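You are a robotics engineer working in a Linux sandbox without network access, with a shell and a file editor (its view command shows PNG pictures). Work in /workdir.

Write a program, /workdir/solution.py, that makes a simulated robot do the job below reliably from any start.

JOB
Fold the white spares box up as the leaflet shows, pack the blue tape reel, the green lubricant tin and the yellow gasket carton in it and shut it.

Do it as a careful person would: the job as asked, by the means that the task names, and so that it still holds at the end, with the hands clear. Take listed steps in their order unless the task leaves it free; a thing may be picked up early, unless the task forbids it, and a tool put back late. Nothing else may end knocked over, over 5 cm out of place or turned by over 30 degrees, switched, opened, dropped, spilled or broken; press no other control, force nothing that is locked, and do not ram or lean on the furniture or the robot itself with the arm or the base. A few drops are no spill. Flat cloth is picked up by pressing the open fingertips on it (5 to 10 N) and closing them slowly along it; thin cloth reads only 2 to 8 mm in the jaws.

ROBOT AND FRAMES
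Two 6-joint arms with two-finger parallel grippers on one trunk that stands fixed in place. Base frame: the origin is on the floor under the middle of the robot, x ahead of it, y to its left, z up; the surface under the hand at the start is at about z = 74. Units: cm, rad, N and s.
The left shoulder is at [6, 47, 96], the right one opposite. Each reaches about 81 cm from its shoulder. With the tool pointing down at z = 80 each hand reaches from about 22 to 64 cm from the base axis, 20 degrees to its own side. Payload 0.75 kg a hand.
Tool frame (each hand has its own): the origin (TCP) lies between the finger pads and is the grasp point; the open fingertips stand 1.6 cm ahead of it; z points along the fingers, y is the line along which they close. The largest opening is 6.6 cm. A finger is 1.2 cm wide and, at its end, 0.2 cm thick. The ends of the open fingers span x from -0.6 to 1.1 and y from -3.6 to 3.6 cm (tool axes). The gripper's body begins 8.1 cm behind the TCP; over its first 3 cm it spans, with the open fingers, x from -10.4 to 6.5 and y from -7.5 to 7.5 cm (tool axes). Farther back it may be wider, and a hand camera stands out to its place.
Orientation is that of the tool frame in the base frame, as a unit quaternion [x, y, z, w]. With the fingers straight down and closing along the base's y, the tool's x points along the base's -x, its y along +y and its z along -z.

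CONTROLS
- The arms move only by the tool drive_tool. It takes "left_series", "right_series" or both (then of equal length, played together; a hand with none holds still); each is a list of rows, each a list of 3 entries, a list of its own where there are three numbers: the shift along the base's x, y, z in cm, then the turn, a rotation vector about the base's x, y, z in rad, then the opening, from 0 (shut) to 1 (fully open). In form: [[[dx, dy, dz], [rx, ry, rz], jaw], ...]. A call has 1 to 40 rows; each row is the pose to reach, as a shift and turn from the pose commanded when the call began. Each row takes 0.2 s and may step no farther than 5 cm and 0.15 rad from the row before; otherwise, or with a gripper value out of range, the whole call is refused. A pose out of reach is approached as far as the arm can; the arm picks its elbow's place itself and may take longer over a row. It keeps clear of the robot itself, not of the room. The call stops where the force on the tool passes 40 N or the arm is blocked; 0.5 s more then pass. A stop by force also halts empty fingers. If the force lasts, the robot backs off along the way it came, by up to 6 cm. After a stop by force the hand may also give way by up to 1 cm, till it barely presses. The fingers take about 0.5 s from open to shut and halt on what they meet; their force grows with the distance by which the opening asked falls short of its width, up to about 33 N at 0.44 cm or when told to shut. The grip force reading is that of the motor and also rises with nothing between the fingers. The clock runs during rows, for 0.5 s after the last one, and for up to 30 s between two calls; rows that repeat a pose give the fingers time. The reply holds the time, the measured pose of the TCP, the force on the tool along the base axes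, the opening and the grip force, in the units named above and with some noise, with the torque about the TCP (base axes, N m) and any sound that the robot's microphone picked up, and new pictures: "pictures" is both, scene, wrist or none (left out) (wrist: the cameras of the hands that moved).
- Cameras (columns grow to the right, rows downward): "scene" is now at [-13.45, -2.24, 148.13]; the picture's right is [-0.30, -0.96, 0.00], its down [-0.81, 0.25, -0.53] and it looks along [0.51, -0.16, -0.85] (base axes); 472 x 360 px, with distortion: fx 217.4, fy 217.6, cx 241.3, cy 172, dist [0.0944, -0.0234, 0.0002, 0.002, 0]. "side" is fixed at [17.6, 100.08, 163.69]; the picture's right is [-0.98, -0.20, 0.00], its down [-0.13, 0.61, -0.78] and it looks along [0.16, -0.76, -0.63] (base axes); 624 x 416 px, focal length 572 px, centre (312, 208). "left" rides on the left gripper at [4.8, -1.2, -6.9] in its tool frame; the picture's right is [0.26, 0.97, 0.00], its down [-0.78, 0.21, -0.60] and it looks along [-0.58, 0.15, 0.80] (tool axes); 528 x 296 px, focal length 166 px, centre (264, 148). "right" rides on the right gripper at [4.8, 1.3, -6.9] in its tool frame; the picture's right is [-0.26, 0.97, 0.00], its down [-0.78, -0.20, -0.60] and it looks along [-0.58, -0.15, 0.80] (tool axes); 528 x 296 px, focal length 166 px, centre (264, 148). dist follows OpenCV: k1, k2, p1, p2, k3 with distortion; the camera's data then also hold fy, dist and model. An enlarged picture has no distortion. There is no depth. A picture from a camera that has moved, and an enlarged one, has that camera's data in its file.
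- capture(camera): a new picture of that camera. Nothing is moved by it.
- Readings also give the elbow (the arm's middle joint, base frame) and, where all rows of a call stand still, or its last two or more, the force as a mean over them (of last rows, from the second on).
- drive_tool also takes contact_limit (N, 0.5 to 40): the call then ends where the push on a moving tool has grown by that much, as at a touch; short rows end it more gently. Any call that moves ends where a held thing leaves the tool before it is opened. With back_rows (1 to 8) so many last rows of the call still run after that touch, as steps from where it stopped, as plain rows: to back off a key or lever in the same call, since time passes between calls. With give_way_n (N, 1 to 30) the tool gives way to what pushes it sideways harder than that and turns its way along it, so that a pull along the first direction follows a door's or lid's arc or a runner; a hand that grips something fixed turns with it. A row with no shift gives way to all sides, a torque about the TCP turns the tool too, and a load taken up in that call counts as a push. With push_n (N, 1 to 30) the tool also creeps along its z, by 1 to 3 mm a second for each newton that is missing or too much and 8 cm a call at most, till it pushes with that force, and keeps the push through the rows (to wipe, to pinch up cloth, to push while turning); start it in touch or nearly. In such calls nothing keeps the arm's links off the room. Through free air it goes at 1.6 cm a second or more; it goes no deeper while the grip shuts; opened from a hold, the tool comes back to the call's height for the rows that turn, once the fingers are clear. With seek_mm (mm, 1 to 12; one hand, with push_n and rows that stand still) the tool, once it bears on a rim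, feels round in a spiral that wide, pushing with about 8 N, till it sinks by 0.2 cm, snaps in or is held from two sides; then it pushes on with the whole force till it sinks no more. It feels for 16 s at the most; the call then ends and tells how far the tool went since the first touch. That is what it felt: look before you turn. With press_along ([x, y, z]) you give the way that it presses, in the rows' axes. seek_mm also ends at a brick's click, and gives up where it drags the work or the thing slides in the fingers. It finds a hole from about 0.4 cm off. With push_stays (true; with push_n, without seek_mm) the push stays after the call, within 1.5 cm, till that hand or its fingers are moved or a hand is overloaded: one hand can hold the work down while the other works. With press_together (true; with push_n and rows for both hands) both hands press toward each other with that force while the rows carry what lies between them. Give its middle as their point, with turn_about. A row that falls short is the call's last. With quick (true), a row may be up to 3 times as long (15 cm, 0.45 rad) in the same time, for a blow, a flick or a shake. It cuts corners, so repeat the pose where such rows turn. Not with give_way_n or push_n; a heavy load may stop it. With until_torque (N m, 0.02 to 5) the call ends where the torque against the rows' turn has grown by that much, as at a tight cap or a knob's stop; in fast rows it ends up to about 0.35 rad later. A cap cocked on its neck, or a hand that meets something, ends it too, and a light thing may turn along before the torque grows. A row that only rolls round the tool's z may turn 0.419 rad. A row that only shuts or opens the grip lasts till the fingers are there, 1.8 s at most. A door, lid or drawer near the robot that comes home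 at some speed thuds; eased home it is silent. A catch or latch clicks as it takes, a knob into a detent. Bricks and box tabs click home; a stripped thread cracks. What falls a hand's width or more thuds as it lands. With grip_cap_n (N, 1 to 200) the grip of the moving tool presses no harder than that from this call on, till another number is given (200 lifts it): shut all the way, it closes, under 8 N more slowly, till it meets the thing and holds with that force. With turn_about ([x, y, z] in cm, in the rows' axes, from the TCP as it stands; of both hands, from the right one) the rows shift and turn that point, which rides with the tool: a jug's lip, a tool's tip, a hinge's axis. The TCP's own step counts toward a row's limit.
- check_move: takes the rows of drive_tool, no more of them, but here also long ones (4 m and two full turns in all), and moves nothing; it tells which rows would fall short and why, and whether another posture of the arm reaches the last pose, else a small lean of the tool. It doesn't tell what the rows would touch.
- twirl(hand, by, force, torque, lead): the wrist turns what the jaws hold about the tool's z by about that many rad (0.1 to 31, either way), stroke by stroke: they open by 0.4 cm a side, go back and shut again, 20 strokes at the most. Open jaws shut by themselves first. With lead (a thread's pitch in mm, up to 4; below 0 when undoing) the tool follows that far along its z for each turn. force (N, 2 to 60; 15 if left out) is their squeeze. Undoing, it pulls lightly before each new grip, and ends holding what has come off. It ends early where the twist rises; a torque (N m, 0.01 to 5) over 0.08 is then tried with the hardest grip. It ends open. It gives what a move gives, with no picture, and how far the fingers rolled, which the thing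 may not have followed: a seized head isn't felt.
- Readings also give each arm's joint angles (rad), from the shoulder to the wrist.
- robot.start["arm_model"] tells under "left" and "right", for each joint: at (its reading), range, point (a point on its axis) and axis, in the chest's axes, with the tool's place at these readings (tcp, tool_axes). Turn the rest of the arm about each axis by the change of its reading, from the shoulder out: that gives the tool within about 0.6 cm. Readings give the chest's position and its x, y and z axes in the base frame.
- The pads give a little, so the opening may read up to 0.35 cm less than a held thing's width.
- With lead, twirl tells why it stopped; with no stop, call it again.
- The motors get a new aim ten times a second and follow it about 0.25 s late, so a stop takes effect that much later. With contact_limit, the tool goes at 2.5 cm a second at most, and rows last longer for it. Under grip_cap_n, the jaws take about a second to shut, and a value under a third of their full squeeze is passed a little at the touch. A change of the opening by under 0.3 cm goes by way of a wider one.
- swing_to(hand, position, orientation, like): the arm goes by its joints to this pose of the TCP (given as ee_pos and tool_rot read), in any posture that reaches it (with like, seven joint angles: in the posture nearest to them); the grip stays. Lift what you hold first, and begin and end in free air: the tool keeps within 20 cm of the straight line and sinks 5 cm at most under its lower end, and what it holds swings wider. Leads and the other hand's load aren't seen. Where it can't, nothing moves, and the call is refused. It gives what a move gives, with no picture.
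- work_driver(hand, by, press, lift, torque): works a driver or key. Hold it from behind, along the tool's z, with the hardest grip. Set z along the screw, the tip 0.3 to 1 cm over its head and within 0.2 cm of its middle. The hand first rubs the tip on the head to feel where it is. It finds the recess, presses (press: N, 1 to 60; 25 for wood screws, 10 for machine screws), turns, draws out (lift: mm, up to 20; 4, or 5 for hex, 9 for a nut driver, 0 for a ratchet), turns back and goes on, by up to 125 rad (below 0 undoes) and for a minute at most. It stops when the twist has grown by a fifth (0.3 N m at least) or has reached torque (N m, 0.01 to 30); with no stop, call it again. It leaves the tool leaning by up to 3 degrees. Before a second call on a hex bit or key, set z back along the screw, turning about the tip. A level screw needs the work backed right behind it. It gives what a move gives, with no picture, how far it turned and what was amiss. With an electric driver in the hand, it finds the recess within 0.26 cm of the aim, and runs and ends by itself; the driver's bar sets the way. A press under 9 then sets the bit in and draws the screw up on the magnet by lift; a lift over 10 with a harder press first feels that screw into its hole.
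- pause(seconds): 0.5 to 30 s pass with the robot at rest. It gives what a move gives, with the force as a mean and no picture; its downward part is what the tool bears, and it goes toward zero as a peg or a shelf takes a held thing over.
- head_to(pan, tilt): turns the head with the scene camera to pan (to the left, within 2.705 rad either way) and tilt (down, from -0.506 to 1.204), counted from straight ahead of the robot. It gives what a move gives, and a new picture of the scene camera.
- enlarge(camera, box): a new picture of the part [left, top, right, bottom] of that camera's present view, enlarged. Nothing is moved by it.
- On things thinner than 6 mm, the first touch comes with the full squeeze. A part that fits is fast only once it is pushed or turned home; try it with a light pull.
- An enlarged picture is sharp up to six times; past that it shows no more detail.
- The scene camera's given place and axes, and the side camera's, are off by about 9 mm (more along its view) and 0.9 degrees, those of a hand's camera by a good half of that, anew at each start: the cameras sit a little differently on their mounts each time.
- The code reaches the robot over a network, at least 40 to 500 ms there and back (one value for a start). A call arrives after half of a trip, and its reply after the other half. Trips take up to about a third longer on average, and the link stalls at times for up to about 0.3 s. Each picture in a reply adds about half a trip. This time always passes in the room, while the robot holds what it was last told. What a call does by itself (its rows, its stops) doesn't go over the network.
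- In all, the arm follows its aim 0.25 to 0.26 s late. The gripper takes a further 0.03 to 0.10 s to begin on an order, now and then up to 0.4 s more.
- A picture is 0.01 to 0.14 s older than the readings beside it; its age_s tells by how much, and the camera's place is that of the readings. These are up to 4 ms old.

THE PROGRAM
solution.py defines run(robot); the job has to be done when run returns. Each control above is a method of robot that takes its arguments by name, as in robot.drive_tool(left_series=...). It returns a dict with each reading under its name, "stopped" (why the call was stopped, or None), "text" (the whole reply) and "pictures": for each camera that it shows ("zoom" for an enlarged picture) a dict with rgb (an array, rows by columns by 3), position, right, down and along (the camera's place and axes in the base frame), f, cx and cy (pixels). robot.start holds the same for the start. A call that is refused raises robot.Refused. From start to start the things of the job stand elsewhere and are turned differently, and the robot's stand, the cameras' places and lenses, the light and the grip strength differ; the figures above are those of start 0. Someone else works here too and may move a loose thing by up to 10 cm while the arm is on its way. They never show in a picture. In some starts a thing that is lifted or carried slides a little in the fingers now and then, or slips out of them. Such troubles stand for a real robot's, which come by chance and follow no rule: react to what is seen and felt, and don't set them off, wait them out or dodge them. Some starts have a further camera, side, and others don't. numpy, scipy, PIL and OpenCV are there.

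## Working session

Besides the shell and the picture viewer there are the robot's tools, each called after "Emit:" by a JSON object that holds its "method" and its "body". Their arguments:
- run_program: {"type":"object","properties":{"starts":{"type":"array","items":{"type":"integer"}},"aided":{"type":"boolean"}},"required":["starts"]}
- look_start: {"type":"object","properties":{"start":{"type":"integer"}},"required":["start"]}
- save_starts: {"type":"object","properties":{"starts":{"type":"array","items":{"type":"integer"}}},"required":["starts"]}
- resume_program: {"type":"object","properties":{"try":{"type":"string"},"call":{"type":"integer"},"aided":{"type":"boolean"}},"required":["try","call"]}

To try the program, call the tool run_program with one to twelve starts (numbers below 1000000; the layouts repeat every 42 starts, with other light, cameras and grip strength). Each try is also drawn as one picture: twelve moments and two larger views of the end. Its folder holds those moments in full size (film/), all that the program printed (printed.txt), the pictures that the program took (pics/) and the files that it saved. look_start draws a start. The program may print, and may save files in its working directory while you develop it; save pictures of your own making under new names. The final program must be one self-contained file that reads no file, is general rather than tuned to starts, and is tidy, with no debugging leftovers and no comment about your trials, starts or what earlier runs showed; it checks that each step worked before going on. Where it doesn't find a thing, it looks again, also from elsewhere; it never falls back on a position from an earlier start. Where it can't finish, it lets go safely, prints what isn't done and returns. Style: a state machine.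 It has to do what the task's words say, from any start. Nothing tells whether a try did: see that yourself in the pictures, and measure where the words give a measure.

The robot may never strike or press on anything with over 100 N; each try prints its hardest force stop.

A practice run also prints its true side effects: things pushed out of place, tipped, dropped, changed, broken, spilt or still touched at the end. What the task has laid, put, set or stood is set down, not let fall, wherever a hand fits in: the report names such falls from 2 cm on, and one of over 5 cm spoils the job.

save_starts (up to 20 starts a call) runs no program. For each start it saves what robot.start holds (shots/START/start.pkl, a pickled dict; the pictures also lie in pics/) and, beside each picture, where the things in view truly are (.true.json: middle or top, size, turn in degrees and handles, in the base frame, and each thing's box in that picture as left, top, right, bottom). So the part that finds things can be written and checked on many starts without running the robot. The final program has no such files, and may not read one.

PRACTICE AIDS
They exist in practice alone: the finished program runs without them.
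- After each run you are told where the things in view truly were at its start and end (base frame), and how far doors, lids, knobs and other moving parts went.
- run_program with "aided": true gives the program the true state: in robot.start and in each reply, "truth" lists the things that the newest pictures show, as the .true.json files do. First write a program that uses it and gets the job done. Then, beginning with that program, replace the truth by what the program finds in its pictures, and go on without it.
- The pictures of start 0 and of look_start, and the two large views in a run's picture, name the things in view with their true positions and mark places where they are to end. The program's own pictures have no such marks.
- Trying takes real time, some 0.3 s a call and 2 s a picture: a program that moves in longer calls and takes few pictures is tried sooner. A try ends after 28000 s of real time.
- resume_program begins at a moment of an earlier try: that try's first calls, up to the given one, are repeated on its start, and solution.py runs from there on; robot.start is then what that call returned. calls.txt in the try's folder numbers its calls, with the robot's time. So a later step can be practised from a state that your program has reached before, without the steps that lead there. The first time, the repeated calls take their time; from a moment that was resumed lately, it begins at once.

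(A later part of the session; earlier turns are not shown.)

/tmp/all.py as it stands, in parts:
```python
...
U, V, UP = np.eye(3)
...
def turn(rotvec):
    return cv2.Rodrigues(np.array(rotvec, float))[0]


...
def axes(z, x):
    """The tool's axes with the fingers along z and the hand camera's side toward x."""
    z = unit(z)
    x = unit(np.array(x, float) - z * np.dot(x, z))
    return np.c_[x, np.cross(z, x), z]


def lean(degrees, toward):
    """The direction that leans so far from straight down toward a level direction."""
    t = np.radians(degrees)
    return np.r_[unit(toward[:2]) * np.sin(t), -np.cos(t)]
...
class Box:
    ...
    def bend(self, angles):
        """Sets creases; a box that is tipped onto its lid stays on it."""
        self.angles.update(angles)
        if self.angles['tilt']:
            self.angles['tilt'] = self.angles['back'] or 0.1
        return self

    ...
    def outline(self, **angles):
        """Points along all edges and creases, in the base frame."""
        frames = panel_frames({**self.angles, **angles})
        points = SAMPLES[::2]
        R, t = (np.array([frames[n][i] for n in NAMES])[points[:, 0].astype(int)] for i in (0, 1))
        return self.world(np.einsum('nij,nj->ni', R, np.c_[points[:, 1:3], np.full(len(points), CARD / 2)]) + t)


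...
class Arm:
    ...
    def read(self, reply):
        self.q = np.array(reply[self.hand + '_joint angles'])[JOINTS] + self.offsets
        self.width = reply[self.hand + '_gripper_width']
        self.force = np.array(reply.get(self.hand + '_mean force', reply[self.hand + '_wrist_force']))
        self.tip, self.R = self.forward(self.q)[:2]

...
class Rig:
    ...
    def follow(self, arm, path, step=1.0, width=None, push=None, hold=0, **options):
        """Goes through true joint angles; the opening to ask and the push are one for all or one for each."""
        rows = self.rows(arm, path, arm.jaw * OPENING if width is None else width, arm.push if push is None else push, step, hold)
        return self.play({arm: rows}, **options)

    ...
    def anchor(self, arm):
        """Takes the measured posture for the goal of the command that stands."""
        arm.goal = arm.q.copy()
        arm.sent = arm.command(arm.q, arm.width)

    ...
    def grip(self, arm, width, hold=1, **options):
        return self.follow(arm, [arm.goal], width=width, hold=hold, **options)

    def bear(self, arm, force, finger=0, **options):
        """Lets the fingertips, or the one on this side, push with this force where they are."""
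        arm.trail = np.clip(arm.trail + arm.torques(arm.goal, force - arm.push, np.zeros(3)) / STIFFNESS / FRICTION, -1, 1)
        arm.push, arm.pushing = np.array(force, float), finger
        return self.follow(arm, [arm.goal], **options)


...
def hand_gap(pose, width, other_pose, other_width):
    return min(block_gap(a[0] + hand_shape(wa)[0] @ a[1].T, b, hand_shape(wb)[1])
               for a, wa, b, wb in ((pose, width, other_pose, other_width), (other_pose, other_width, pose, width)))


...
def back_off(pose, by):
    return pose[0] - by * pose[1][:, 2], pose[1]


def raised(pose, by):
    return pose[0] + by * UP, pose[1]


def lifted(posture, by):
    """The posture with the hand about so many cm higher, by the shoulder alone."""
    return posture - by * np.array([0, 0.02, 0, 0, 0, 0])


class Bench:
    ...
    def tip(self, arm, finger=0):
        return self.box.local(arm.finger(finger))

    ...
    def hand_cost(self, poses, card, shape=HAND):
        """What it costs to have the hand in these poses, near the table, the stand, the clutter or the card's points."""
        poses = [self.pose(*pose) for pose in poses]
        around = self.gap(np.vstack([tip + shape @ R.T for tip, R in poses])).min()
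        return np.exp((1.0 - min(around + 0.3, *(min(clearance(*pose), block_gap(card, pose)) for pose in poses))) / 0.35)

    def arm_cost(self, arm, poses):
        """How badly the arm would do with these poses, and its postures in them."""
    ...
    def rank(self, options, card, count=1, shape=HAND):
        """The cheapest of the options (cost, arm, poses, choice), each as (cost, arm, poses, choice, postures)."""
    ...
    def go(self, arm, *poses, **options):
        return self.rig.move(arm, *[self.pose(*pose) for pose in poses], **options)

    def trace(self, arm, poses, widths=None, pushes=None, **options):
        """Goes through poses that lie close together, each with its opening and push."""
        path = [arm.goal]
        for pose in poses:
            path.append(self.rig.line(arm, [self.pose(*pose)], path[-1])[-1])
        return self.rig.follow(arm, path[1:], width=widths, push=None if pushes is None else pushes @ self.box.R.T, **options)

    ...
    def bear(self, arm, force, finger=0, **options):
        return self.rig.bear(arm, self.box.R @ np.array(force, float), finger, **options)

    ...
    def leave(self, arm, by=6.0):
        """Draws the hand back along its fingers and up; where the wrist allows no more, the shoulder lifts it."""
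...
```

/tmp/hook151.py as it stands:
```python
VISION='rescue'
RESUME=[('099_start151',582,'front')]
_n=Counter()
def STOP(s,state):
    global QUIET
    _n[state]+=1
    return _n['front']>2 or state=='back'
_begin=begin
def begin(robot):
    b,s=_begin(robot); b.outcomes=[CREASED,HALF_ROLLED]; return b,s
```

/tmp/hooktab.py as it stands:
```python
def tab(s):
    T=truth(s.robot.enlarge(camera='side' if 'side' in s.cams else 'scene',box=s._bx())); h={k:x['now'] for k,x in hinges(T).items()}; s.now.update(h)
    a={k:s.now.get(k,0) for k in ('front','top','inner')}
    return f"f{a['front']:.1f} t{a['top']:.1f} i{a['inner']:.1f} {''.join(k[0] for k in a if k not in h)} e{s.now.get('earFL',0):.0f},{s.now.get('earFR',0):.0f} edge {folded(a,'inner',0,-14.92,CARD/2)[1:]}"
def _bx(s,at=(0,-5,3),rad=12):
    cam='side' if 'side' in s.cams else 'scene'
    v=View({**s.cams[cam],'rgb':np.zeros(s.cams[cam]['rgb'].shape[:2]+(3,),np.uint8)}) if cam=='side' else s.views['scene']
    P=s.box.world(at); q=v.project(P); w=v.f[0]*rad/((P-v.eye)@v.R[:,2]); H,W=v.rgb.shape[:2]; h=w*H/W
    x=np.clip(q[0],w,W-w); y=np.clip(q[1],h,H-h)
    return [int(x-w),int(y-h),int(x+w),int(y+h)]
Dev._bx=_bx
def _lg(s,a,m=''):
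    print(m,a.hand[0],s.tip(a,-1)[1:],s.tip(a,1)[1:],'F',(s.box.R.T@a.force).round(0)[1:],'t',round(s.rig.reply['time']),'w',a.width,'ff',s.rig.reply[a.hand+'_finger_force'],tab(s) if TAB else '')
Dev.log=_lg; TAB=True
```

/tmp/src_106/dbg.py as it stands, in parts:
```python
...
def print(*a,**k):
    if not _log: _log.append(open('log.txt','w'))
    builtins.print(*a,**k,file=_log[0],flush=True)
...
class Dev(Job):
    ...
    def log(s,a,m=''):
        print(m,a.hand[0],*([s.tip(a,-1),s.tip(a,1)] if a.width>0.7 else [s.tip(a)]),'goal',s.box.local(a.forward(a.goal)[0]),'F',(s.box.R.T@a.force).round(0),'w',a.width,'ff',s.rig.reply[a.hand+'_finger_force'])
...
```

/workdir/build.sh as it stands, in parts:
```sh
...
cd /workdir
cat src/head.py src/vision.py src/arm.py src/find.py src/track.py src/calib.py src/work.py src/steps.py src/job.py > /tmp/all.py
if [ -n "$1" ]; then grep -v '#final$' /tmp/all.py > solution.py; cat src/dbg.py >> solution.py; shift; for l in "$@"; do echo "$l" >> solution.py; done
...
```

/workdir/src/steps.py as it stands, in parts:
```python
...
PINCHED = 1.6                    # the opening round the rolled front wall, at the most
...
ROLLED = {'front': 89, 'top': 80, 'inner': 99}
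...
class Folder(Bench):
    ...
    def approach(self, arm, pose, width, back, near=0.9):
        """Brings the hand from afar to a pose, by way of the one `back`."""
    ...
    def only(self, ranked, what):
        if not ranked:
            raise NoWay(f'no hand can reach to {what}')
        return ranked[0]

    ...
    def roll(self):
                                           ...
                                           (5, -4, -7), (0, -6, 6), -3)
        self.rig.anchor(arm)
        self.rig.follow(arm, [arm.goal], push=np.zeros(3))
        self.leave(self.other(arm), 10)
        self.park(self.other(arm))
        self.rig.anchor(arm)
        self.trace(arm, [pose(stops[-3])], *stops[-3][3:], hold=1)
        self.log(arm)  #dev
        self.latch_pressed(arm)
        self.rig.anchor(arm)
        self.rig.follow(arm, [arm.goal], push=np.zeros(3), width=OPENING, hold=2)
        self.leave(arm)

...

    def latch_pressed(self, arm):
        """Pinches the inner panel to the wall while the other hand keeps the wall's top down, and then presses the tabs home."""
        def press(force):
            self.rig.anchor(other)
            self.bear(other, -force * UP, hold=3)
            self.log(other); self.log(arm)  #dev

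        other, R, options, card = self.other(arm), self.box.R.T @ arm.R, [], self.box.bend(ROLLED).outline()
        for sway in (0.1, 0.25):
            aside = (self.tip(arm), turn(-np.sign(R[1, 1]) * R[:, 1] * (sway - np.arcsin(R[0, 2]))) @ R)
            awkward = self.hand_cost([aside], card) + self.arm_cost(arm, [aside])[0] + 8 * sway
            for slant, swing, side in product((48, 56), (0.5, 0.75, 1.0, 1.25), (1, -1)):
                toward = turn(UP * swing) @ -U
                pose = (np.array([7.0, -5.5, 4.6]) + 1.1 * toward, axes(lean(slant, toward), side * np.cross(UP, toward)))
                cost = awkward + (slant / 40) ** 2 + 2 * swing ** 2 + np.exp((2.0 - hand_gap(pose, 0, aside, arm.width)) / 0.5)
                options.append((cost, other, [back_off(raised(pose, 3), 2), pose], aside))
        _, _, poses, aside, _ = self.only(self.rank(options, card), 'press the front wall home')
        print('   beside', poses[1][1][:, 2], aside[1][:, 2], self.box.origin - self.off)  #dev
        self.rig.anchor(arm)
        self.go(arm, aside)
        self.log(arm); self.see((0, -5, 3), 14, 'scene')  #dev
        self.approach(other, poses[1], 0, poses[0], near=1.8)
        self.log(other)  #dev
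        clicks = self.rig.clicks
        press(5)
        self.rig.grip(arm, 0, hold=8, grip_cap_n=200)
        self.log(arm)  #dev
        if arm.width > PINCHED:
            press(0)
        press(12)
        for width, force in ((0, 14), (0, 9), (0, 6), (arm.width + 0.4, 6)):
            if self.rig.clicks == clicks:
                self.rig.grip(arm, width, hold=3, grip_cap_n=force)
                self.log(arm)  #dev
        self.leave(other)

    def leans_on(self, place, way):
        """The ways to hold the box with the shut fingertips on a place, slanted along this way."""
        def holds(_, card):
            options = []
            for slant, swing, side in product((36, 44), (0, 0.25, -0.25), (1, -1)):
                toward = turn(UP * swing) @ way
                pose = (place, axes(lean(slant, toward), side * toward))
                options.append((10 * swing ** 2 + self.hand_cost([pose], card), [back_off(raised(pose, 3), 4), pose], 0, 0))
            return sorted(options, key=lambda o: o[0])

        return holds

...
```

```bash
cd /workdir; grep -v price $(ls -d runs/*_start151|tail -1)/log.txt | grep -v '^\[-[0-9]' | cut -c1-200 | tail -40
```

```text
   VISION err [ 0.1 -0.1  0.3  0. ] {} 2s
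== front call 590 t 1683 real 10 spot [35.   4.2  3.8  0. ]
   pair roll the front wall right [10.8  4.1  5.1  1.8] [-3. -1.  6.] hold [-1.5   2.2   0.43] [-0.42 -0.52 -0.74] 3.0
   beside [-0.45 -0.7  -0.56] [ 0.25 -0.   -0.97] [35.02  3.81 74.09]
 r [-6.48  1.33] [-3.85  1.33] F [ 6. -2.] t 1746 w 2.63 ff 1.7 f87.1 t63.5 i91.9  e90,90 edge [-3.69  1.18]
   see 618 ([34.8, 3.6, 74.2], 4.0, 0) earFR 90 earFL 90 front 87 top 64 inner 92
   travel via 1 0.5 0.2
 l [-6.44  4.77] [-6.43  4.76] F [6. 3.] t 1756 w 0.01 ff 25.5 f87.1 t63.5 i91.8  e90,90 edge [-3.68  1.19]
 l [-6.42  4.6 ] [-6.41  4.6 ] F [-0. 13.] t 1759 w 0.01 ff 25.4 f87.7 t69.6 i85.5  e90,90 edge [-3.63  1.11]
 r [-6.38  1.37] [-3.77  1.38] F [ 3. -2.] t 1759 w 2.61 ff 0.2 f87.7 t69.6 i85.4  e90,90 edge [-3.62  1.11]
 r [-5.71  1.33] [-4.88  1.33] F [ 2. -0.] t 1764 w 0.83 ff 33.1 f90.0 t70.4 i109.8  e90,90 edge [-5.3   0.63]
 l [-6.29  4.54] [-6.29  4.53] F [-5. 25.] t 1767 w 0.01 ff 25.5 f90.5 t69.9 i110.2  e90,90 edge [-5.29  0.63]
 r [-5.71  1.33] [-4.88  1.33] F [2. 0.] t 1767 w 0.83 ff 32.8 f90.5 t69.9 i110.2  e90,90 edge [-5.29  0.63]
 r [-5.71  1.39] [-4.85  1.39] F [-1.  0.] t 1770 w 0.86 ff 14.6 f90.5 t70.0 i110.1  e90,90 edge [-5.29  0.63]
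 r [-5.73  1.34] [-4.87  1.33] F [1. 0.] t 1772 w 0.86 ff 10.2 f90.5 t70.0 i110.0  e90,90 edge [-5.29  0.63]
 r [-5.72  1.33] [-4.85  1.33] F [-1.  0.] t 1774 w 0.87 ff 7.0 f90.5 t70.4 i109.7  e90,90 edge [-5.29  0.63]
 r [-6.03  1.37] [-4.35  1.36] F [ 0. -1.] t 1777 w 1.68 ff 2.0 f90.6 t69.4 i106.4  e90,90 edge [-4.99  0.64]
   track 11 0 0.77
   see 648 ([34.5, 4.1, 74.1], 4.0, 0) front 52 top 45 inner 66
   VISION err [ 0.2 -0.1  0.   0. ] {'inner': 18, 'top': -18, 'earFL': -5, 'earFR': -4} 3s
== front call 648 t 1796 real 148 spot [34.7  4.5  4.6  0. ]
   pair roll the front wall right [10.7  4.   5.1  1.8] [-3. -1.  6.] hold [-1.5   2.2   0.43] [-0.43 -0.52 -0.74] 3.0
   beside [-0.45 -0.7  -0.56] [ 0.25 -0.01 -0.97] [34.66  4.13 74.09]
 r [-6.53  1.21] [-3.95  1.2 ] F [ 5. -2.] t 1858 w 2.58 ff 3.2 f87.0 t60.5 i93.7  e90,90 edge [-3.63  1.26]
   see 677 ([34.4, 3.8, 74.2], 5.0, 0) front 87 top 60 inner 94
   travel via 1 0.5 0.2
 l [-6.45  4.76] [-6.45  4.76] F [6. 4.] t 1867 w 0.0 ff 26.1 f87.0 t60.5 i93.8  e90,90 edge [-3.64  1.26]
 l [-6.34  4.62] [-6.34  4.62] F [-0. 13.] t 1870 w 0.0 ff 25.1 f88.8 t72.4 i83.0  e90,90 edge [-3.62  1.02]
 r [-6.59  1.24] [-3.94  1.23] F [ 4. -2.] t 1870 w 2.65 ff 0.5 f88.8 t72.4 i82.9  e90,90 edge [-3.61  1.03]
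 r [-5.82  1.23] [-4.99  1.22] F [2. 0.] t 1875 w 0.83 ff 32.1 f90.2 t69.3 i110.8  e90,90 edge [-5.3   0.64]
 l [-6.21  4.47] [-6.21  4.47] F [-7. 23.] t 1878 w 0.0 ff 26.0 f90.4 t69.1 i111.0  e90,90 edge [-5.3   0.64]
 r [-5.87  1.17] [-5.04  1.17] F [2. 0.] t 1878 w 0.83 ff 32.8 f90.4 t69.1 i111.0  e90,90 edge [-5.3   0.64]
 r [-5.84  1.18] [-4.99  1.17] F [ 3. -0.] t 1881 w 0.85 ff 14.7 f90.5 t69.1 i110.9  e90,90 edge [-5.29  0.64]
 r [-5.77  1.29] [-4.89  1.28] F [ 3. -0.] t 1883 w 0.88 ff 9.9 f90.5 t69.3 i110.7  e90,90 edge [-5.29  0.64]
 r [-5.81  1.27] [-4.92  1.27] F [ 0. -0.] t 1886 w 0.89 ff 6.9 f90.5 t70.1 i110.0  e90,90 edge [-5.29  0.63]
 r [-5.89  1.29] [-4.7   1.29] F [ 2. -2.] t 1888 w 1.19 ff 0.7 f90.6 t69.5 i106.5  e90,90 edge [-5.    0.64]
   track 11 0 0.77
   see 706 ([34.1, 4.3, 74.1], 5.0, 0) front 52 top 46 inner 66
   VISION err [ 0.2 -0.1  0.3  0. ] {'inner': 18, 'top': -18, 'earFL': -6, 'earFR': -4} 2s
== front call 706 t 1907 real 250 spot [34.3  4.6  5.4  0. ]
```

```bash
cd /workdir && python3 - <<'E'
p='src/steps.py'; s=open(p).read()
old=s[s.index("    def latch_pressed(self, arm):"):s.index("    def leans_on(")]
new='''    def latch_pressed(self, arm):
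        """Pinches the inner panel to the wall and eases the grip while the other hand presses the tabs down from the wall's top."""
        other, R, options, card = self.other(arm), self.box.R.T @ arm.R, [], self.box.bend(ROLLED).outline()
        for sway in (0.1, 0.25):
            aside = (self.tip(arm), turn(-np.sign(R[1, 1]) * R[:, 1] * (sway - np.arcsin(R[0, 2]))) @ R)
            awkward = self.hand_cost([aside], card) + self.arm_cost(arm, [aside])[0] + 8 * sway
            for slant, swing, side in product((40, 48, 56), (0.5, 0.75, 1.0, 1.25), (1, -1)):
                toward = turn(UP * swing) @ -U
                pose = (np.array([7.0, -5.5, 4.9]), axes(lean(slant, toward), side * np.cross(UP, toward)))
                cost = awkward + (slant / 40) ** 2 + 2 * swing ** 2 + np.exp((2.0 - hand_gap(pose, 0, aside, 1)) / 0.5)
                options.append((cost, other, [back_off(raised(pose, 3), 2), pose], aside))
        _, _, poses, aside, _ = self.only(self.rank(options, card), 'press the front wall home')
        print('   beside', poses[1][1][:, 2], aside[1][:, 2], self.box.origin - self.off)  #dev
        self.rig.anchor(arm)
        self.go(arm, aside)
        clicks = self.rig.clicks
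        self.rig.grip(arm, 0, hold=8, grip_cap_n=200)
        self.log(arm)  #dev
        if arm.width > PINCHED:
            return
        self.box.origin += self.box.R @ V * (self.tip(arm)[1] + 5.6)
        self.approach(other, poses[1], 0, poses[0], near=1.2)
        self.log(other)  #dev
        for force in (6, 12):
            self.rig.anchor(other)
            self.bear(other, -force * UP, hold=2)
            self.log(other)  #dev
        for width, force in ((0, 8), (0, 5), (0, 3), (0, 1.5), (arm.width + 0.4, 6)):
            if self.rig.clicks == clicks:
                self.rig.grip(arm, width, hold=3, grip_cap_n=force)
                self.log(arm)  #dev
        self.leave(other)

'''
s=s.replace(old,new)
open(p,'w').write(s)
E
./build.sh dev "$(cat /tmp/hook151.py /tmp/hooktab.py)"
```

```text
(no output)
```

Emit:
{"method": "resume_program", "body": {"try": "098_start151", "call": 688, "aided": true}}

```text
start 151: the program ran to its end; ended at 1923 s after 124 calls; force stops 0; side effects: none; picture: runs/113_start151/film.png
truly, at the start (base frame, cm): white spares box middle [36.2, 18.1, 74.1], turned -112.0 degrees; blue tape reel middle [44.2, -8.9, 74.8], turned -171.0 degrees; white spares box inside top [36.3, 18.1, 74.3], turned -112.0 degrees; green lubricant tin middle [33.4, -4.2, 74.9], turned -162.0 degrees; yellow gasket carton middle [55.0, -3.4, 74.9], turned 163.0 degrees; white spares box front wall middle [28.7, 21.1, 74.1], turned to -0.0 degrees (shut 90.0, open 0.0); white spares box right side middle [32.0, 7.6, 74.1], turned to 0.0 degrees (shut 90.0, open 0.0); white spares box wall top middle [26.3, 22.0, 74.1], turned to -0.0 degrees (shut 90.0, open 0.0); white spares box right front ear middle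 [24.3, 10.7, 74.1], turned to -0.0 degrees (shut 90.0, open 0.0); white spares box inner wall middle [24.1, 22.9, 74.1], turned to -0.0 degrees (shut 90.0, open 0.0); white spares box back wall middle [43.7, 15.2, 74.1], turned to -0.0 degrees (shut 90.0, open 0.0); white spares box right back ear middle [39.5, 4.7, 74.1], turned to 0.0 degrees (shut 90.0, open 0.0); black diffuser middle [32.3, -24.2, 75.2], turned -90.0 degrees; white spares box left side middle [40.3, 28.7, 74.1], turned to 0.0 degrees (shut 90.0, open 0.0); white spares box left front ear middle [32.6, 31.7, 74.1], turned to -0.0 degrees (shut 90.0, open 0.0); black diffuser middle [41.1, -24.2, 75.2], turned -90.0 degrees
truly, at the end (base frame, cm): white spares box middle [33.6, 4.6, 74.1], turned 5.0 degrees; blue tape reel middle [54.4, -17.7, 74.8], turned 176.0 degrees; white spares box inside top [33.6, 4.8, 74.3], turned 5.0 degrees; green lubricant tin middle [34.7, -40.2, 74.9], turned -164.0 degrees; yellow gasket carton middle [61.5, -40.7, 74.9], turned 72.0 degrees; cream impeller middle [32.3, -33.0, 75.0], turned -90.0 degrees; clamp bridge middle [30.3, 45.0, 74.7], turned 0.0 degrees; clamp bridge middle [35.8, 45.0, 74.7], turned 0.0 degrees; black diffuser middle [32.3, -24.2, 75.2], turned -90.0 degrees; cream impeller middle [41.1, -33.0, 75.0], turned -73.0 degrees; black thumb knob middle [42.8, 41.8, 74.9], turned -90.0 degrees; black diffuser middle [41.1, -24.2, 75.2], turned -90.0 degrees; white spares box lid flap middle [31.5, 27.2, 74.2], turned to 0.0 degrees (shut 90.0, open 0.0); black thumb knob middle [42.8, 48.2, 74.9], turned -90.0 degrees; blue valve cap middle [50.0, 41.8, 75.7], turned -90.0 degrees; cream impeller middle [49.9, -33.0, 75.0], turned -56.0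 degrees
truly, parts that move: white spares box front wall turns from 90 (shut) to 0 (open) degrees: -0 at the start, -0 to 90.6 on the way, 52.1 at the end; white spares box right side turns from 90 (shut) to 0 (open) degrees: 0 at the start, 0 to 92.1 on the way, 92 at the end; white spares box wall top turns from 90 (shut) to 0 (open) degrees: -0 at the start, -0 to 70.6 on the way, 45.5 at the end; white spares box right front ear turns from 90 (shut) to 0 (open) degrees: -0 at the start, -0 to 90.3 on the way, 89.4 at the end; white spares box inner wall turns from 90 (shut) to 0 (open) degrees: -0 at the start, -0 to 111.5 on the way, 65.9 at the end; white spares box back wall turns from 90 (shut) to 0 (open) degrees: -0 at the start, -0.2 to 0.9 on the way, 0 at the end; white spares box right back ear turns from 90 (shut) to 0 (open) degrees: 0 at the start, 0 to 85.1 on the way, 85.1 at the end; white spares box left side turns from 90 (shut) to 0 (open) degrees: 0 at the start, 0 to 91.7 on the way, 91.5 at the end
front real 177
```

```bash
cd /workdir; grep -v price $(ls -d runs/*_start151|tail -1)/log.txt | grep -v '^\[-[0-9]' | cut -c1-200 | tail -40
```

```text
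resume ('099_start151', 582, 'front')
   track 11 0 0.82
   see 590 ([34.8, 3.9, 74.1], 3.0, 0) 
   VISION err [ 0.1 -0.1  0.3  0. ] {} 2s
== front call 590 t 1683 real 6 spot [35.   4.2  3.8  0. ]
   pair roll the front wall right [10.8  4.1  5.1  1.8] [-3. -1.  6.] hold [-1.5   2.2   0.43] [-0.42 -0.52 -0.74] 3.0
   beside [-0.45 -0.7  -0.56] [ 0.25 -0.   -0.97] [34.87  3.83 74.09]
 r [-5.5   1.25] [-4.7   1.26] F [5. 0.] t 1753 w 0.8 ff 33.1 f90.0 t70.1 i110.0  e90,90 edge [-5.3   0.63]
 l [-5.41  4.92] [-5.4  4.9] F [6. 2.] t 1765 w 0.02 ff 25.5 f90.0 t70.1 i110.0  e90,90 edge [-5.3   0.63]
 l [-4.95  4.45] [-4.94  4.44] F [ 0. 12.] t 1767 w 0.02 ff 25.4 f90.0 t70.4 i109.8  e90,90 edge [-5.3   0.63]
 l [-4.46  3.79] [-4.45  3.78] F [-4. 19.] t 1770 w 0.02 ff 25.5 f90.0 t70.6 i109.6  e90,90 edge [-5.3   0.63]
 r [-6.02  1.34] [-5.14  1.35] F [2. 0.] t 1772 w 0.88 ff 8.7 f90.0 t70.6 i109.5  e90,90 edge [-5.29  0.63]
 r [-6.03  1.35] [-5.14  1.35] F [2. 0.] t 1775 w 0.89 ff 7.1 f90.0 t70.6 i109.5  e90,90 edge [-5.29  0.63]
 r [-6.04  1.35] [-5.15  1.36] F [2. 0.] t 1777 w 0.89 ff 3.6 f90.0 t70.6 i109.5  e90,90 edge [-5.29  0.63]
 r [-6.1  1.3] [-5.21  1.3 ] F [ 2. -0.] t 1780 w 0.89 ff 4.0 f90.0 t70.6 i109.5  e90,90 edge [-5.29  0.63]
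 r [-6.1   1.32] [-4.95  1.32] F [ 1. -1.] t 1783 w 1.15 ff 2.6 f89.6 t70.0 i106.0  e90,90 edge [-5.01  0.65]
   STOP 642 stopped in row 2 (right hand): the held thing left the tool; the commanded pose is now the measured one
   track 11 0 0.76
   see 651 ([34.1, 4.1, 74.1], 4.0, 0) earFR 89 earFL 89 front 52 top 46 inner 66
   VISION err [ 0.2 -0.   0.5  0. ] {'inner': 18, 'top': -18, 'earFL': -4, 'earFR': -4} 2s
== front call 651 t 1806 real 95 spot [34.3  4.5  4.5  0. ]
   pair roll the front wall right [8.8 4.1 3.7 2. ] [-3. -1.  6.] hold [0.   3.4  0.43] [-0.32 -0.42 -0.85] 5.0
   beside [-0.45 -0.7  -0.56] [ 0.25 -0.   -0.97] [34.2   4.13 74.09]
 r [-5.51  1.06] [-4.7   1.05] F [5. 0.] t 1875 w 0.81 ff 32.8 f90.1 t68.6 i111.5  e90,90 edge [-5.3   0.65]
 l [-5.56  5.08] [-5.56  5.08] F [3. 3.] t 1883 w 0.0 ff 25.4 f90.1 t68.6 i111.5  e90,90 edge [-5.3   0.65]
 l [-4.99  4.49] [-4.99  4.49] F [ 1. 14.] t 1886 w 0.0 ff 24.8 f90.1 t68.7 i111.4  e90,90 edge [-5.3   0.65]
 l [-4.55  3.92] [-4.55  3.92] F [-2. 21.] t 1889 w 0.0 ff 24.8 f90.0 t69.0 i111.1  e90,90 edge [-5.3   0.65]
 r [-6.08  1.24] [-5.2   1.24] F [ 2. -0.] t 1891 w 0.88 ff 8.5 f90.0 t69.0 i111.0  e90,90 edge [-5.29  0.65]
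 r [-6.08  1.24] [-5.19  1.24] F [ 3. -0.] t 1893 w 0.89 ff 7.2 f90.0 t69.0 i111.0  e90,90 edge [-5.29  0.65]
 r [-6.12  1.26] [-5.2   1.26] F [1. 0.] t 1896 w 0.92 ff 4.0 f90.0 t69.0 i111.0  e90,90 edge [-5.29  0.65]
 r [-6.06  1.26] [-5.14  1.26] F [ 1. -0.] t 1899 w 0.92 ff 3.6 f90.0 t69.0 i111.0  e90,90 edge [-5.29  0.65]
 r [-6.21  1.31] [-4.95  1.31] F [1. 0.] t 1901 w 1.26 ff 2.4 f89.5 t68.5 i106.2  e90,90 edge [-4.93  0.68]
   track 11 0 0.76
   see 706 ([33.6, 4.6, 74.1], 5.0, 0) front 52 top 46 inner 66
   VISION err [ 0.1 -0.1  0.6  0. ] {'inner': 18, 'top': -18, 'earFL': -5, 'earFR': -4} 2s
== front call 706 t 1921 real 177 spot [33.8  5.   5.7  0. ]
```

```bash
cd /workdir && for f in $(ls -d runs/08[5-9]_* runs/09[0-7]_* 2>/dev/null); do [ -f $f/log.txt ] && grep -v price $f/log.txt | grep -v '^\[-[0-9]' | awk -v F=$f '/pair roll the front/{p=1;print "--",F;next} p&&/^== /{p=0} p&&(/ w /||/SOUND/||/see /){print}' | sed -E 's/goal \[[^]]*\]//; s/ +/ /g' | cut -c1-110; done | head -150
```

```text
-- runs/091_start11
 r [-2.64 -6.51 1.4 ] [-2.63 -3.92 1.38] F [-3. -5. 5.] w 2.59 ff 4.3
 r [-2.87 -6.87 2.08] [-2.84 -3.53 1.01] F [-4. -9. 3.] w 3.51 ff 1.0
 r [-2.9 -5.65 1.53] [-2.89 -4.27 1.1 ] F [2. 1. 7.] w 1.44 ff 23.2
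 r [-2.92 -5.58 1.48] [-2.9 -4.23 1.07] F [ 4. 3. 16.] w 1.41 ff 23.1
 r [-2.87 -5.61 1.51] [-2.85 -4.26 1.11] F [ 4. 3. 16.] w 1.41 ff 14.4
 SOUND 632 heard: click, click
 r [-2.85 -5.62 1.43] [-2.83 -4.19 1.01] F [ 3. 2. 15.] w 1.49 ff 9.6
 see 640 ([36.5, 4.0, 74.1], 1.0, 0) sideR 90 sideL 90 earFR 90 earFL 90 front 89 top 79 inner 100
-- runs/091_start16
 r [-2.75 -6.37 1.43] [-2.74 -3.98 1.41] F [-2. -5. 3.] w 2.39 ff 3.6
 r [-2.92 -6.71 2.25] [-2.91 -3.38 1.21] F [-4. -7. 4.] w 3.49 ff 0.6
 r [-3.25 -5.41 1.73] [-3.24 -4.13 1.35] F [-3. -6. 7.] w 1.34 ff 30.9
 r [-3.24 -5.39 1.71] [-3.22 -4.11 1.35] F [ 3. 0. 18.] w 1.33 ff 30.3
 r [-3.21 -5.38 1.7 ] [-3.19 -4.1 1.34] F [ 4. 2. 18.] w 1.33 ff 16.6
 SOUND 548 heard: click, click
 r [-3.25 -5.43 1.48] [-3.23 -4.1 1.11] F [ 3. -0. 16.] w 1.38 ff 9.1
 see 556 ([35.3, 6.0, 74.1], 4.0, 0) sideR 90 sideL 90 earFR 90 earFL 90 front 89 top 80 inner 99
-- runs/091_start2
 r [-3.03 -6.41 1.29] [-3.03 -3.88 1.27] F [-4. -7. 2.] w 2.53 ff 2.2
 r [-3.09 -6.62 2.23] [-3.09 -3.26 1.18] F [-5. -9. 2.] w 3.52 ff 2.1
 r [-3.15 -5.29 1.8 ] [-3.14 -4.01 1.41] F [-2. -6. 7.] w 1.34 ff 32.6
 r [-3.15 -5.27 1.76] [-3.14 -3.98 1.38] F [-2. -7. 15.] w 1.34 ff 31.8
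 r [-3.18 -5.22 1.76] [-3.17 -3.95 1.4 ] F [ 3. 1. 16.] w 1.33 ff 14.4
 r [-3.19 -5.25 1.71] [-3.18 -3.96 1.34] F [-0. -4. 15.] w 1.34 ff 10.0
 r [-3.23 -5.39 1.41] [-3.22 -3.97 0.99] F [-1. -4. 13.] w 1.48 ff 7.6
 r [-3.33 -6.32 1.59] [-3.33 -3.8 0.77] F [ 3. 5. -1.] w 2.65 ff 1.5
 r [-3.04 -5.82 3.05] [-3.04 -3.34 2.24] F [-2. -5. 3.] w 2.61 ff 2.2
 r [-3.41 -5.28 1.91] [-3.41 -3.98 1.49] F [2. 0. 6.] w 1.37 ff 32.9
 r [-3.4 -4.92 1.68] [-3.4 -3.61 1.28] F [ 2. 1. 10.] w 1.37 ff 33.1
 r [-3.47 -4.95 1.53] [-3.47 -3.58 1.12] F [2. 1. 8.] w 1.43 ff 16.2
 r [-3.47 -4.94 1.53] [-3.47 -3.58 1.13] F [4. 5. 9.] w 1.42 ff 10.4
 r [-3.55 -5. 1.51] [-3.54 -3.61 1.09] F [-1. -4. 8.] w 1.46 ff 7.2
 r [-3.67 -6.04 1.82] [-3.67 -3.56 0.99] F [-2. -3. -1.] w 2.61 ff 1.0
 r [-3.18 -5.73 2.45] [-3.18 -3.27 1.48] F [-2. -5. 1.] w 2.64 ff 1.2
 r [-3.57 -4.75 2.26] [-3.57 -3.44 1.76] F [-1. -3. 8.] w 1.4 ff 30.4
 r [-3.69 -4.66 1.69] [-3.69 -3.22 1.18] F [ 4. 4. 13.] w 1.53 ff 32.6
 r [-3.76 -4.63 1.73] [-3.76 -3.17 1.21] F [ 5. 6. 13.] w 1.55 ff 14.2
 r [-3.77 -4.66 1.71] [-3.78 -3.18 1.19] F [ 1. -2. 12.] w 1.57 ff 10.5
 r [-3.77 -4.66 1.72] [-3.77 -3.15 1.19] F [-1. -5. 12.] w 1.6 ff 8.2
 r [-3.38 -5.56 2.51] [-3.39 -3.19 1.57] F [-3. -5. 2.] w 2.55 ff 2.7
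 r [-3.09 -5.24 2.59] [-3.1 -2.68 2.32] F [ 4. 6. -4.] w 2.57 ff 1.5
 r [-3.17 -4.51 2.27] [-3.18 -3.67 2.19] F [1. 2. 2.] w 0.85 ff 33.2
 r [-3.21 -4.5 2.21] [-3.21 -3.64 2.13] F [-2. -3. 11.] w 0.86 ff 32.9
 r [-3.23 -4.56 2.11] [-3.23 -3.65 2.02] F [-2. -2. 12.] w 0.92 ff 14.3
 r [-3.23 -4.57 2.11] [-3.23 -3.64 2.02] F [-1. -2. 12.] w 0.93 ff 9.9
 r [-3.25 -4.61 2.01] [-3.25 -3.67 1.91] F [-1. -1. 10.] w 0.94 ff 7.6
 see 698 ([36.0, 5.2, 74.2], 4.0, 0) sideR 89 sideL 89 earFR 89 earFL 89 front 52 top 42 inner 68
-- runs/091_start20
 r [-2.8 -6.33 1.69] [-2.78 -3.75 1.71] F [-1. -3. 5.] w 2.58 ff 5.4
 r [-3.01 -6.91 2.18] [-3.03 -3.55 1.12] F [ -3. -10. 3.] w 3.53 ff 1.4
 r [-3.19 -5.57 1.93] [-3.18 -4.23 1.52] F [ -3. -10. 8.] w 1.4 ff 31.8
 r [-3.24 -5.46 1.77] [-3.23 -4.18 1.39] F [ 3. 2. 18.] w 1.34 ff 31.5
 r [-3.27 -5.44 1.76] [-3.25 -4.09 1.36] F [ 2. -1. 17.] w 1.41 ff 14.5
 SOUND 499 heard: click, click
 r [-3.33 -5.44 1.6 ] [-3.32 -4.06 1.2 ] F [ 3. 1. 15.] w 1.44 ff 10.1
 see 507 ([34.5, 6.1, 74.1], 1.0, 0) sideL 90 earFR 90 earFL 90 front 89 top 79 inner 100
-- runs/091_start3
 r [-2.82 -6.54 1.3 ] [-2.81 -3.88 1.29] F [-3. -5. 5.] w 2.66 ff 0.6
 r [-2.98 -6.61 2.12] [-2.95 -3.68 1.21] F [ -4. -10. 7.] w 3.07 ff 15.4
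 r [-3.34 -5.57 1.44] [-3.32 -4.21 1.02] F [ 1. -1. 6.] w 1.42 ff 30.4
 r [-3.36 -5.4 1.49] [-3.33 -4.06 1.1 ] F [ 3. 1. 16.] w 1.4 ff 29.5
 r [-3.41 -5.41 1.42] [-3.38 -4.06 1.04] F [ 3. 2. 15.] w 1.41 ff 14.1
 r [-3.39 -5.39 1.42] [-3.36 -4. 1.02] F [ 4. 2. 14.] w 1.45 ff 11.0
 SOUND 536 heard: click, click
 r [-3.46 -5.45 1.26] [-3.43 -4.02 0.85] F [ 4. 3. 12.] w 1.49 ff 7.5
 see 544 ([34.9, 4.4, 74.1], 3.0, 0) sideR 90 earFR 90 earFL 90 front 89 top 79 inner 100
-- runs/091_start4
 r [-2.8 -6.29 1.68] [-2.82 -3.78 1.7 ] F [-0. -0. 4.] w 2.51 ff 4.9
 r [-2.98 -6.94 2.29] [-2.97 -3.57 1.22] F [-5. -8. 2.] w 3.53 ff 1.3
 r [-2.85 -5.47 1.94] [-2.85 -4.19 1.54] F [-3. -6. 9.] w 1.34 ff 32.5
 r [-2.81 -5.47 1.91] [-2.8 -4.19 1.53] F [-0. -4. 19.] w 1.33 ff 32.7
 r [-2.84 -5.46 1.9 ] [-2.83 -4.11 1.49] F [-3. -7. 19.] w 1.41 ff 15.3
 SOUND 540 heard: click, click
 r [-2.86 -5.41 1.74] [-2.85 -4.09 1.35] F [ 2. 0. 18.] w 1.37 ff 11.1
 see 548 ([34.9, 4.3, 74.1], 2.0, 0) sideL 91 earFR 90 earFL 90 front 89 top 80 inner 99
-- runs/091_start6
 see 706 ([33.5, 9.9, 74.1], -1.0, 0) earFR 92 earFL 92 front 54 top 35 inner 10
-- runs/091_start6
 r [-2.73 -6.37 1.55] [-2.72 -3.95 1.54] F [-4. -7. 5.] w 2.42 ff 3.5
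 r [-2.96 -6.71 2.24] [-2.97 -3.33 1.21] F [-4. -8. 1.] w 3.53 ff 1.4
 r [-3.02 -5.36 1.8 ] [-3.01 -4.07 1.41] F [-1. -4. 7.] w 1.34 ff 33.1
 r [-2.98 -5.32 1.76] [-2.98 -4.07 1.39] F [ 1. -2. 17.] w 1.31 ff 32.6
 r [-3.02 -5.33 1.76] [-3.01 -4.01 1.38] F [-0. -4. 16.] w 1.37 ff 15.1
 SOUND 770 heard: click, click
 r [-3.04 -5.34 1.57] [-3.04 -4. 1.18] F [ 0. -3. 15.] w 1.4 ff 10.9
 see 778 ([35.3, 4.4, 74.1], 2.0, 0) sideR 90 sideL 90 earFL 90 front 89 top 79 inner 100
-- runs/091_start9
 r [-2.92 -6.69 1.2 ] [-2.91 -4.22 1.16] F [-4. -6. 1.] w 2.47 ff 3.1
 r [-3. -6.54 2.49] [-2.99 -3.18 1.47] F [ -6. -10. 1.] w 3.51 ff 1.8
 r [-2.9 -5.26 1.91] [-2.9 -4.06 1.56] F [3. 2. 7.] w 1.26 ff 32.9
 r [-2.94 -5.16 1.99] [-2.93 -3.96 1.64] F [ 3. 2. 16.] w 1.25 ff 32.8
 r [-2.95 -5.19 1.93] [-2.94 -3.96 1.58] F [ 3. 2. 15.] w 1.28 ff 14.7
 r [-2.95 -5.2 1.94] [-2.94 -3.95 1.58] F [-0. -3. 15.] w 1.3 ff 10.6
 r [-3.01 -5.28 1.57] [-3. -3.9 1.17] F [ 2. 0. 13.] w 1.44 ff 7.6
 r [-3.26 -6.1 1.98] [-3.26 -3.59 1.2 ] F [-2. -3. -0.] w 2.63 ff 1.9
 r [-3.04 -5.67 2.92] [-3.04 -3.17 2.11] F [2. 2. 1.] w 2.63 ff 2.3
 r [-3.32 -5.23 1.77] [-3.32 -3.92 1.34] F [-1. -4. 6.] w 1.38 ff 32.3
 r [-3.3 -5.07 1.73] [-3.3 -3.77 1.32] F [ 3. 3. 14.] w 1.37 ff 31.9
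 r [-3.3 -5.1 1.72] [-3.3 -3.74 1.28] F [-3. -6. 14.] w 1.43 ff 14.5
 r [-3.32 -5.04 1.76] [-3.32 -3.69 1.34] F [ 1. 0. 14.] w 1.42 ff 10.4
 r [-3.34 -5.09 1.72] [-3.33 -3.7 1.28] F [ 2. 1. 13.] w 1.46 ff 7.5
 r [-3.41 -5.9 1.95] [-3.42 -3.41 1.13] F [ 4. 6. -1.] w 2.62 ff 1.7
 r [-3.05 -5.65 2.94] [-3.03 -3.24 1.9 ] F [-5. -9. 2.] w 2.62 ff 1.4
 r [-3.27 -5.11 2.02] [-3.25 -3.63 1.4 ] F [-1. -3. 6.] w 1.61 ff 30.2
 r [-3.28 -4.88 1.99] [-3.26 -3.41 1.39] F [ 3. 3. 15.] w 1.59 ff 29.5
 r [-3.29 -4.9 2. ] [-3.27 -3.38 1.39] F [ 5. 5. 15.] w 1.64 ff 13.9
 r [-3.31 -4.93 1.95] [-3.29 -3.44 1.35] F [-1. -6. 13.] w 1.61 ff 10.5
 r [-3.3 -4.92 1.99] [-3.27 -3.37 1.37] F [-3. -8. 14.] w 1.67 ff 7.9
 r [-3.3 -5.87 2.33] [-3.26 -3.49 1.28] F [-5. -8. 0.] w 2.6 ff 1.8
 r [-2.85 -5.22 2.77] [-2.84 -2.63 2.54] F [1. 2. 1.] w 2.6 ff 1.8
 r [-2.94 -4.92 1.92] [-2.94 -4.07 1.82] F [-4. -6. 3.] w 0.86 ff 33.2
 r [-2.89 -4.85 1.81] [-2.89 -3.99 1.72] F [ 1. 3. 13.] w 0.86 ff 33.1
 r [-2.86 -4.85 1.92] [-2.86 -3.93 1.82] F [-1. -0. 11.] w 0.93 ff 14.5
 r [-2.89 -4.88 1.82] [-2.89 -3.96 1.72] F [-2. -2. 11.] w 0.93 ff 10.3
 r [-2.89 -4.89 1.82] [-2.89 -3.95 1.72] F [-1. -1. 10.] w 0.94 ff 7.6
 see 575 ([35.0, 4.1, 74.1], 3.0, 0) sideR 88 sideL 88 earFR 89 earFL 89 front 52 top 32 inner 72
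-- runs/092_start14
 r [-2.97 -6.75 1.36] [-2.95 -3.48 1.33] F [-4. -6. 1.] w 3.27 ff 32.1
 r [-3.07 -6.55 2.37] [-3.08 -3.2 1.31] F [ -5. -10. 1.] w 3.52 ff 0.2
 r [-3.18 -3.59 3. ] F [-0. 1. 13.] w 0.44 ff 33.4
 r [-3.17 -3.61 2.94] F [-1. -1. 23.] w 0.43 ff 33.1
 r [-3.18 -3.61 2.94] F [ 2. 3. 23.] w 0.51 ff 15.0
 r [-3.33 -3.79 2.1 ] F [ 3. 4. 17.] w 0.66 ff 9.8
 r [-3.45 -4.38 1.64] [-3.46 -3.6 1.42] F [ 2. 4. 13.] w 0.81 ff 6.1
 see 687 ([34.3, 5.7, 74.1], 1.0, 0) earFR 94 earFL 93 front 52 top 2 inner 43
-- runs/092_start14
 r [-2.83 -6.44 1.71] [-2.82 -4. 1.7 ] F [-2. -7. 3.] w 2.44 ff 5.6
 r [-3.05 -6.51 2.02] [-3.06 -3.16 1. ] F [2. 3. 1.] w 3.5 ff 1.6
 r [-3.44 -6.38 1.66] [-3.45 -3.17 0.69] F [-3. -8. 3.] w 3.36 ff 32.9
 r [-3.62 -6.13 1.32] [-3.57 -2.89 0.41] F [ 2. 2. 10.] w 3.36 ff 32.4
 r [-3.65 -6.22 1.18] [-3.6 -2.94 0.26] F [-1. -5. 9.] w 3.4 ff 14.3
 r [-3.65 -6.23 1.19] [-3.6 -2.92 0.25] F [ 3. 2. 10.] w 3.44 ff 9.5
 r [-3.65 -6.24 1.19] [-3.6 -2.92 0.25] F [ 4. 5. 11.] w 3.45 ff 6.9
 see 756 ([34.2, 7.4, 74.2], 0.0, 0) earFR 90 earFL 89 front 53 top 1 inner 83
-- runs/092_start14
 see 811 ([35.7, 2.3, 74.2], 3.0, 0) earFR 94 earFL 94 front 53 top 0 inner 83
-- runs/092_start14
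 see 856 ([35.6, 2.3, 74.2], 5.0, 0) earBR 90 earFR 88 earFL 90 front 42 top 2 inner 83
-- runs/092_start14
 r [-2.73 -6.21 1.82] [-2.69 -3.22 1.84] F [-3. -6. 4.] w 2.99 ff 1.0
 r [-3.03 -6.67 2.12] [-3.04 -3.3 1.07] F [-6. -8. 2.] w 3.53 ff 1.7
 r [-3.12 -5.91 1.64] [-3.12 -3.32 0.87] F [2. 2. 3.] w 2.71 ff 28.7
 r [-3.35 -5.96 1.31] [-3.32 -3.4 0.55] F [ 1. -2. 10.] w 2.66 ff 26.2
 r [-3.44 -6.03 0.98] [-3.41 -3.65 0.26] F [ 1. -3. 9.] w 2.49 ff 13.8
 r [-3.44 -6.03 0.98] [-3.41 -3.65 0.26] F [ 1. -1. 9.] w 2.49 ff 10.7
 r [-3.43 -6.04 0.98] [-3.41 -3.64 0.26] F [ 1. -2. 9.] w 2.5 ff 6.9
 see 923 ([35.2, 4.0, 74.1], 6.0, 0) front 53 top 13 inner 84
-- runs/092_start14
 r [-3.17 -6.32 1.27] [-3.15 -3.93 1.25] F [-3. -5. 2.] w 2.39 ff 3.4
```

```bash
cd /workdir && cp src/steps.py /tmp/steps_113.py && grep -n "def go\b" -A12 src/work.py && grep -n "def trace" -A14 src/work.py && grep -n "def straddle" -A10 src/*.py | head -30 && grep -n "def finger_at" -A5 src/*.py && grep -n "def bear" -A4 src/work.py && sed -n 1,75p src/arm.py
```

```text
219:    def go(self, arm, *poses, **options):
220-        return self.rig.move(arm, *[self.pose(*pose) for pose in poses], **options)
221-
222-    def trace(self, arm, poses, widths=None, pushes=None, **options):
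223-        """Goes through poses that lie close together, each with its opening and push."""
224-        path = [arm.goal]
225-        for pose in poses:
226-            path.append(self.rig.line(arm, [self.pose(*pose)], path[-1])[-1])
227-        return self.rig.follow(arm, path[1:], width=widths, push=None if pushes is None else pushes @ self.box.R.T, **options)
228-
229-    def together(self, *moves):
230-        """Takes each (arm, pose, push) a short way at the same time."""
231-        return self.rig.play({arm: self.rig.rows(arm, self.rig.line(arm, [self.pose(*pose)]), arm.jaw * OPENING, self.box.R @ push, 0.5)
222:    def trace(self, arm, poses, widths=None, pushes=None, **options):
223-        """Goes through poses that lie close together, each with its opening and push."""
224-        path = [arm.goal]
225-        for pose in poses:
226-            path.append(self.rig.line(arm, [self.pose(*pose)], path[-1])[-1])
227-        return self.rig.follow(arm, path[1:], width=widths, push=None if pushes is None else pushes @ self.box.R.T, **options)
228-
229-    def together(self, *moves):
230-        """Takes each (arm, pose, push) a short way at the same time."""
231-        return self.rig.play({arm: self.rig.rows(arm, self.rig.line(arm, [self.pose(*pose)]), arm.jaw * OPENING, self.box.R @ push, 0.5)
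232-                              for arm, pose, push in moves})
233-
234-    def bear(self, arm, force, finger=0, **options):
235-        return self.rig.bear(arm, self.box.R @ np.array(force, float), finger, **options)
236-
src/work.py:7:def straddle(out, tilt, side, sway=0, swing=0):
src/work.py-8-    """Tool axes with the finger on this side of the tool toward `out`, and higher than the other by the tilt.
src/work.py-9-
src/work.py-10-    The hand sways about the line of the tips and swings about the upright (degrees)."""
src/work.py-11-    t, s, w = np.radians([tilt, sway, swing])
src/work.py-12-    y = out * np.cos(t) + UP * np.sin(t)
src/work.py-13-    z = turn(y * s) @ (out * np.sin(t) - UP * np.cos(t))
src/work.py-14-    return turn(UP * w) @ np.c_[np.cross(side * y, z), side * y, z]
src/work.py-15-
src/work.py-16-
src/work.py-17-def finger_at(point, R, finger, width=OPENING):
src/work.py:17:def finger_at(point, R, finger, width=OPENING):
src/work.py-18-    """The pose in which the fingertip on this side is at the point."""
src/work.py-19-    return point - finger * width / 2 * R[:, 1], R
src/work.py-20-
src/work.py-21-
src/work.py-22-def back_off(pose, by):
234:    def bear(self, arm, force, finger=0, **options):
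235-        return self.rig.bear(arm, self.box.R @ np.array(force, float), finger, **options)
236-
237-    def let_set(self, seconds=4):
238-        """Holds a fold still, so that the crease takes its set."""


# ---------------------------------------------------------------- arms
JOINTS = [0, 1, 3, 4, 5, 6]
STIFFNESS = np.array([43, 265, 227, 10.4, 37, 10.4]) * 100      # of the joints, N cm / rad
FRICTION = np.array([4, 10, 6, 3, 2.4, 5.5]) / 1000             # how far a moving joint trails its command, rad
WEIGHT, WEIGHT_BACK = 9.3, 20.6                                 # the hand sags under this load, so far behind its tips


class Arm:
    """One arm: its kinematics, what was last commanded, and how its readings differ from the truth."""

    def __init__(self, start, hand):
        model = start['arm_model'][hand]
        chest, origin = np.array(start['chest axes']).T, np.array(start['chest position'])
        self.hand = hand
        self.home = np.array(model['at'])[JOINTS]
        self.limits = np.array(model['range'])[JOINTS] + [0.04, -0.04]
        self.points = np.array(model['point'])[JOINTS] @ chest.T + origin
        self.axes = np.array([unit(chest @ a) for a in np.array(model['axis'])[JOINTS]])
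        self.R0 = Rot.from_matrix(chest @ np.array(model['tool_axes']).T).as_matrix()
        self.p0 = chest @ model['tcp'] + origin + self.R0 @ TIP
        self.offsets = np.zeros(6)      # true joint angles less their readings
        self.mount = np.zeros(6)        # true hand camera less its given place, in tool axes
        self.read(start)
        self.jaw = min(1.0, self.width / OPENING)
        self.restart()

    def read(self, reply):
        self.q = np.array(reply[self.hand + '_joint angles'])[JOINTS] + self.offsets
        self.width = reply[self.hand + '_gripper_width']
        self.force = np.array(reply.get(self.hand + '_mean force', reply[self.hand + '_wrist_force']))
        self.tip, self.R = self.forward(self.q)[:2]

    def restart(self):
        """Begins anew from the measured pose, in which the hand is taken to bear on nothing."""
        self.goal = self.q.copy()
        self.trail = np.zeros(6)
        self.push, self.pushing = np.zeros(3), 0
        self.sent = self.command(self.q)

    def torques(self, q, force, at):
        return self.jacobian(q).T @ np.r_[force, np.cross(self.forward(q)[1] @ at, force)]

    def command(self, q, width=0.0, pushing=True):
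        """The joint angles to command, so that the hand is at the true posture q and the finger `pushing` pushes."""
        load = self.torques(q, self.push * pushing, [0, self.pushing * width / 2, 0])
        load += self.torques(q, [0, 0, WEIGHT], [0, 0, -WEIGHT_BACK])
        return q - self.offsets + self.trail * FRICTION + load / STIFFNESS

    def advance(self, q):
        self.trail = np.clip(self.trail + (q - self.goal) / 0.002, -1, 1)
        self.goal = q.copy()

    def forward(self, q):
        """Fingertip place, tool axes, and the joints' places and axes."""
        R, t, points, dirs = np.eye(3), np.zeros(3), [], []
        for point, axis, angle in zip(self.points, self.axes, q - self.home):
            points.append(R @ point + t)
            dirs.append(R @ axis)
            step = turn(axis * angle)
            t, R = t + R @ (point - step @ point), R @ step
        return R @ self.p0 + t, R @ self.R0, np.array(points), np.array(dirs)

    def jacobian(self, q):
        tip, _, points, dirs = self.forward(q)
        return np.r_[np.cross(dirs, tip - points).T, dirs.T]

    def solve(self, tip, R, seed):
        """Joint angles near the seed for this pose, or None."""
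        q = np.array(seed, float)
        for _ in range(50):
            p, S, points, dirs = self.forward(q)
            error = np.r_[tip - p, 20 * rotvec(R @ S.T)]
            if np.linalg.norm(error) < 0.02:
```

```bash
cd /workdir && python3 - <<'E'
p='src/steps.py'; s=open(p).read()
old=s[s.index("    def latch_pressed(self, arm):"):s.index("    def leans_on(")]
new='''    def latch_twisted(self, arm, slanted):
        """Pinches the inner panel to the wall and twists the hand, so that the inner finger drags the tabs down into their slots."""
        clicks = self.rig.clicks
        self.bear(arm, -4 * UP)
        self.rig.grip(arm, 0, hold=12, grip_cap_n=200)
        self.log(arm)  #dev
        self.rig.anchor(arm)
        if arm.width > PINCHED:
            low = arm.goal
            self.rig.follow(arm, [lifted(low, 1)], push=np.zeros(3), hold=8)
            self.rig.follow(arm, [low])
            self.log(arm, 'lifted')  #dev
        for slant in (-8, -16, -24):
            if self.rig.clicks == clicks:
                self.rig.anchor(arm)
                self.trace(arm, [(self.tip(arm) - 0.1 * V, slanted(slant))], pushes=-10 * UP, step=0.5, hold=1)
                self.log(arm, slant)  #dev
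        self.rig.anchor(arm)
        self.bear(arm, -15 * UP, hold=2)
        self.log(arm)  #dev
        for force in (14, 9, 6):
            if self.rig.clicks == clicks and min(self.tip(arm, side)[2] for side in (1, -1)) > 0.7:
                self.rig.grip(arm, 0, hold=3, grip_cap_n=force)
                self.log(arm)  #dev

'''
s=s.replace(old,new).replace("self.latch_pressed(arm)","self.latch_twisted(arm, lambda slant: pose((-1, UP, slant, 0))[1])")
open(p,'w').write(s)
E
./build.sh dev "$(cat /tmp/hook151.py /tmp/hooktab.py)"
```

```text
(no output)
```

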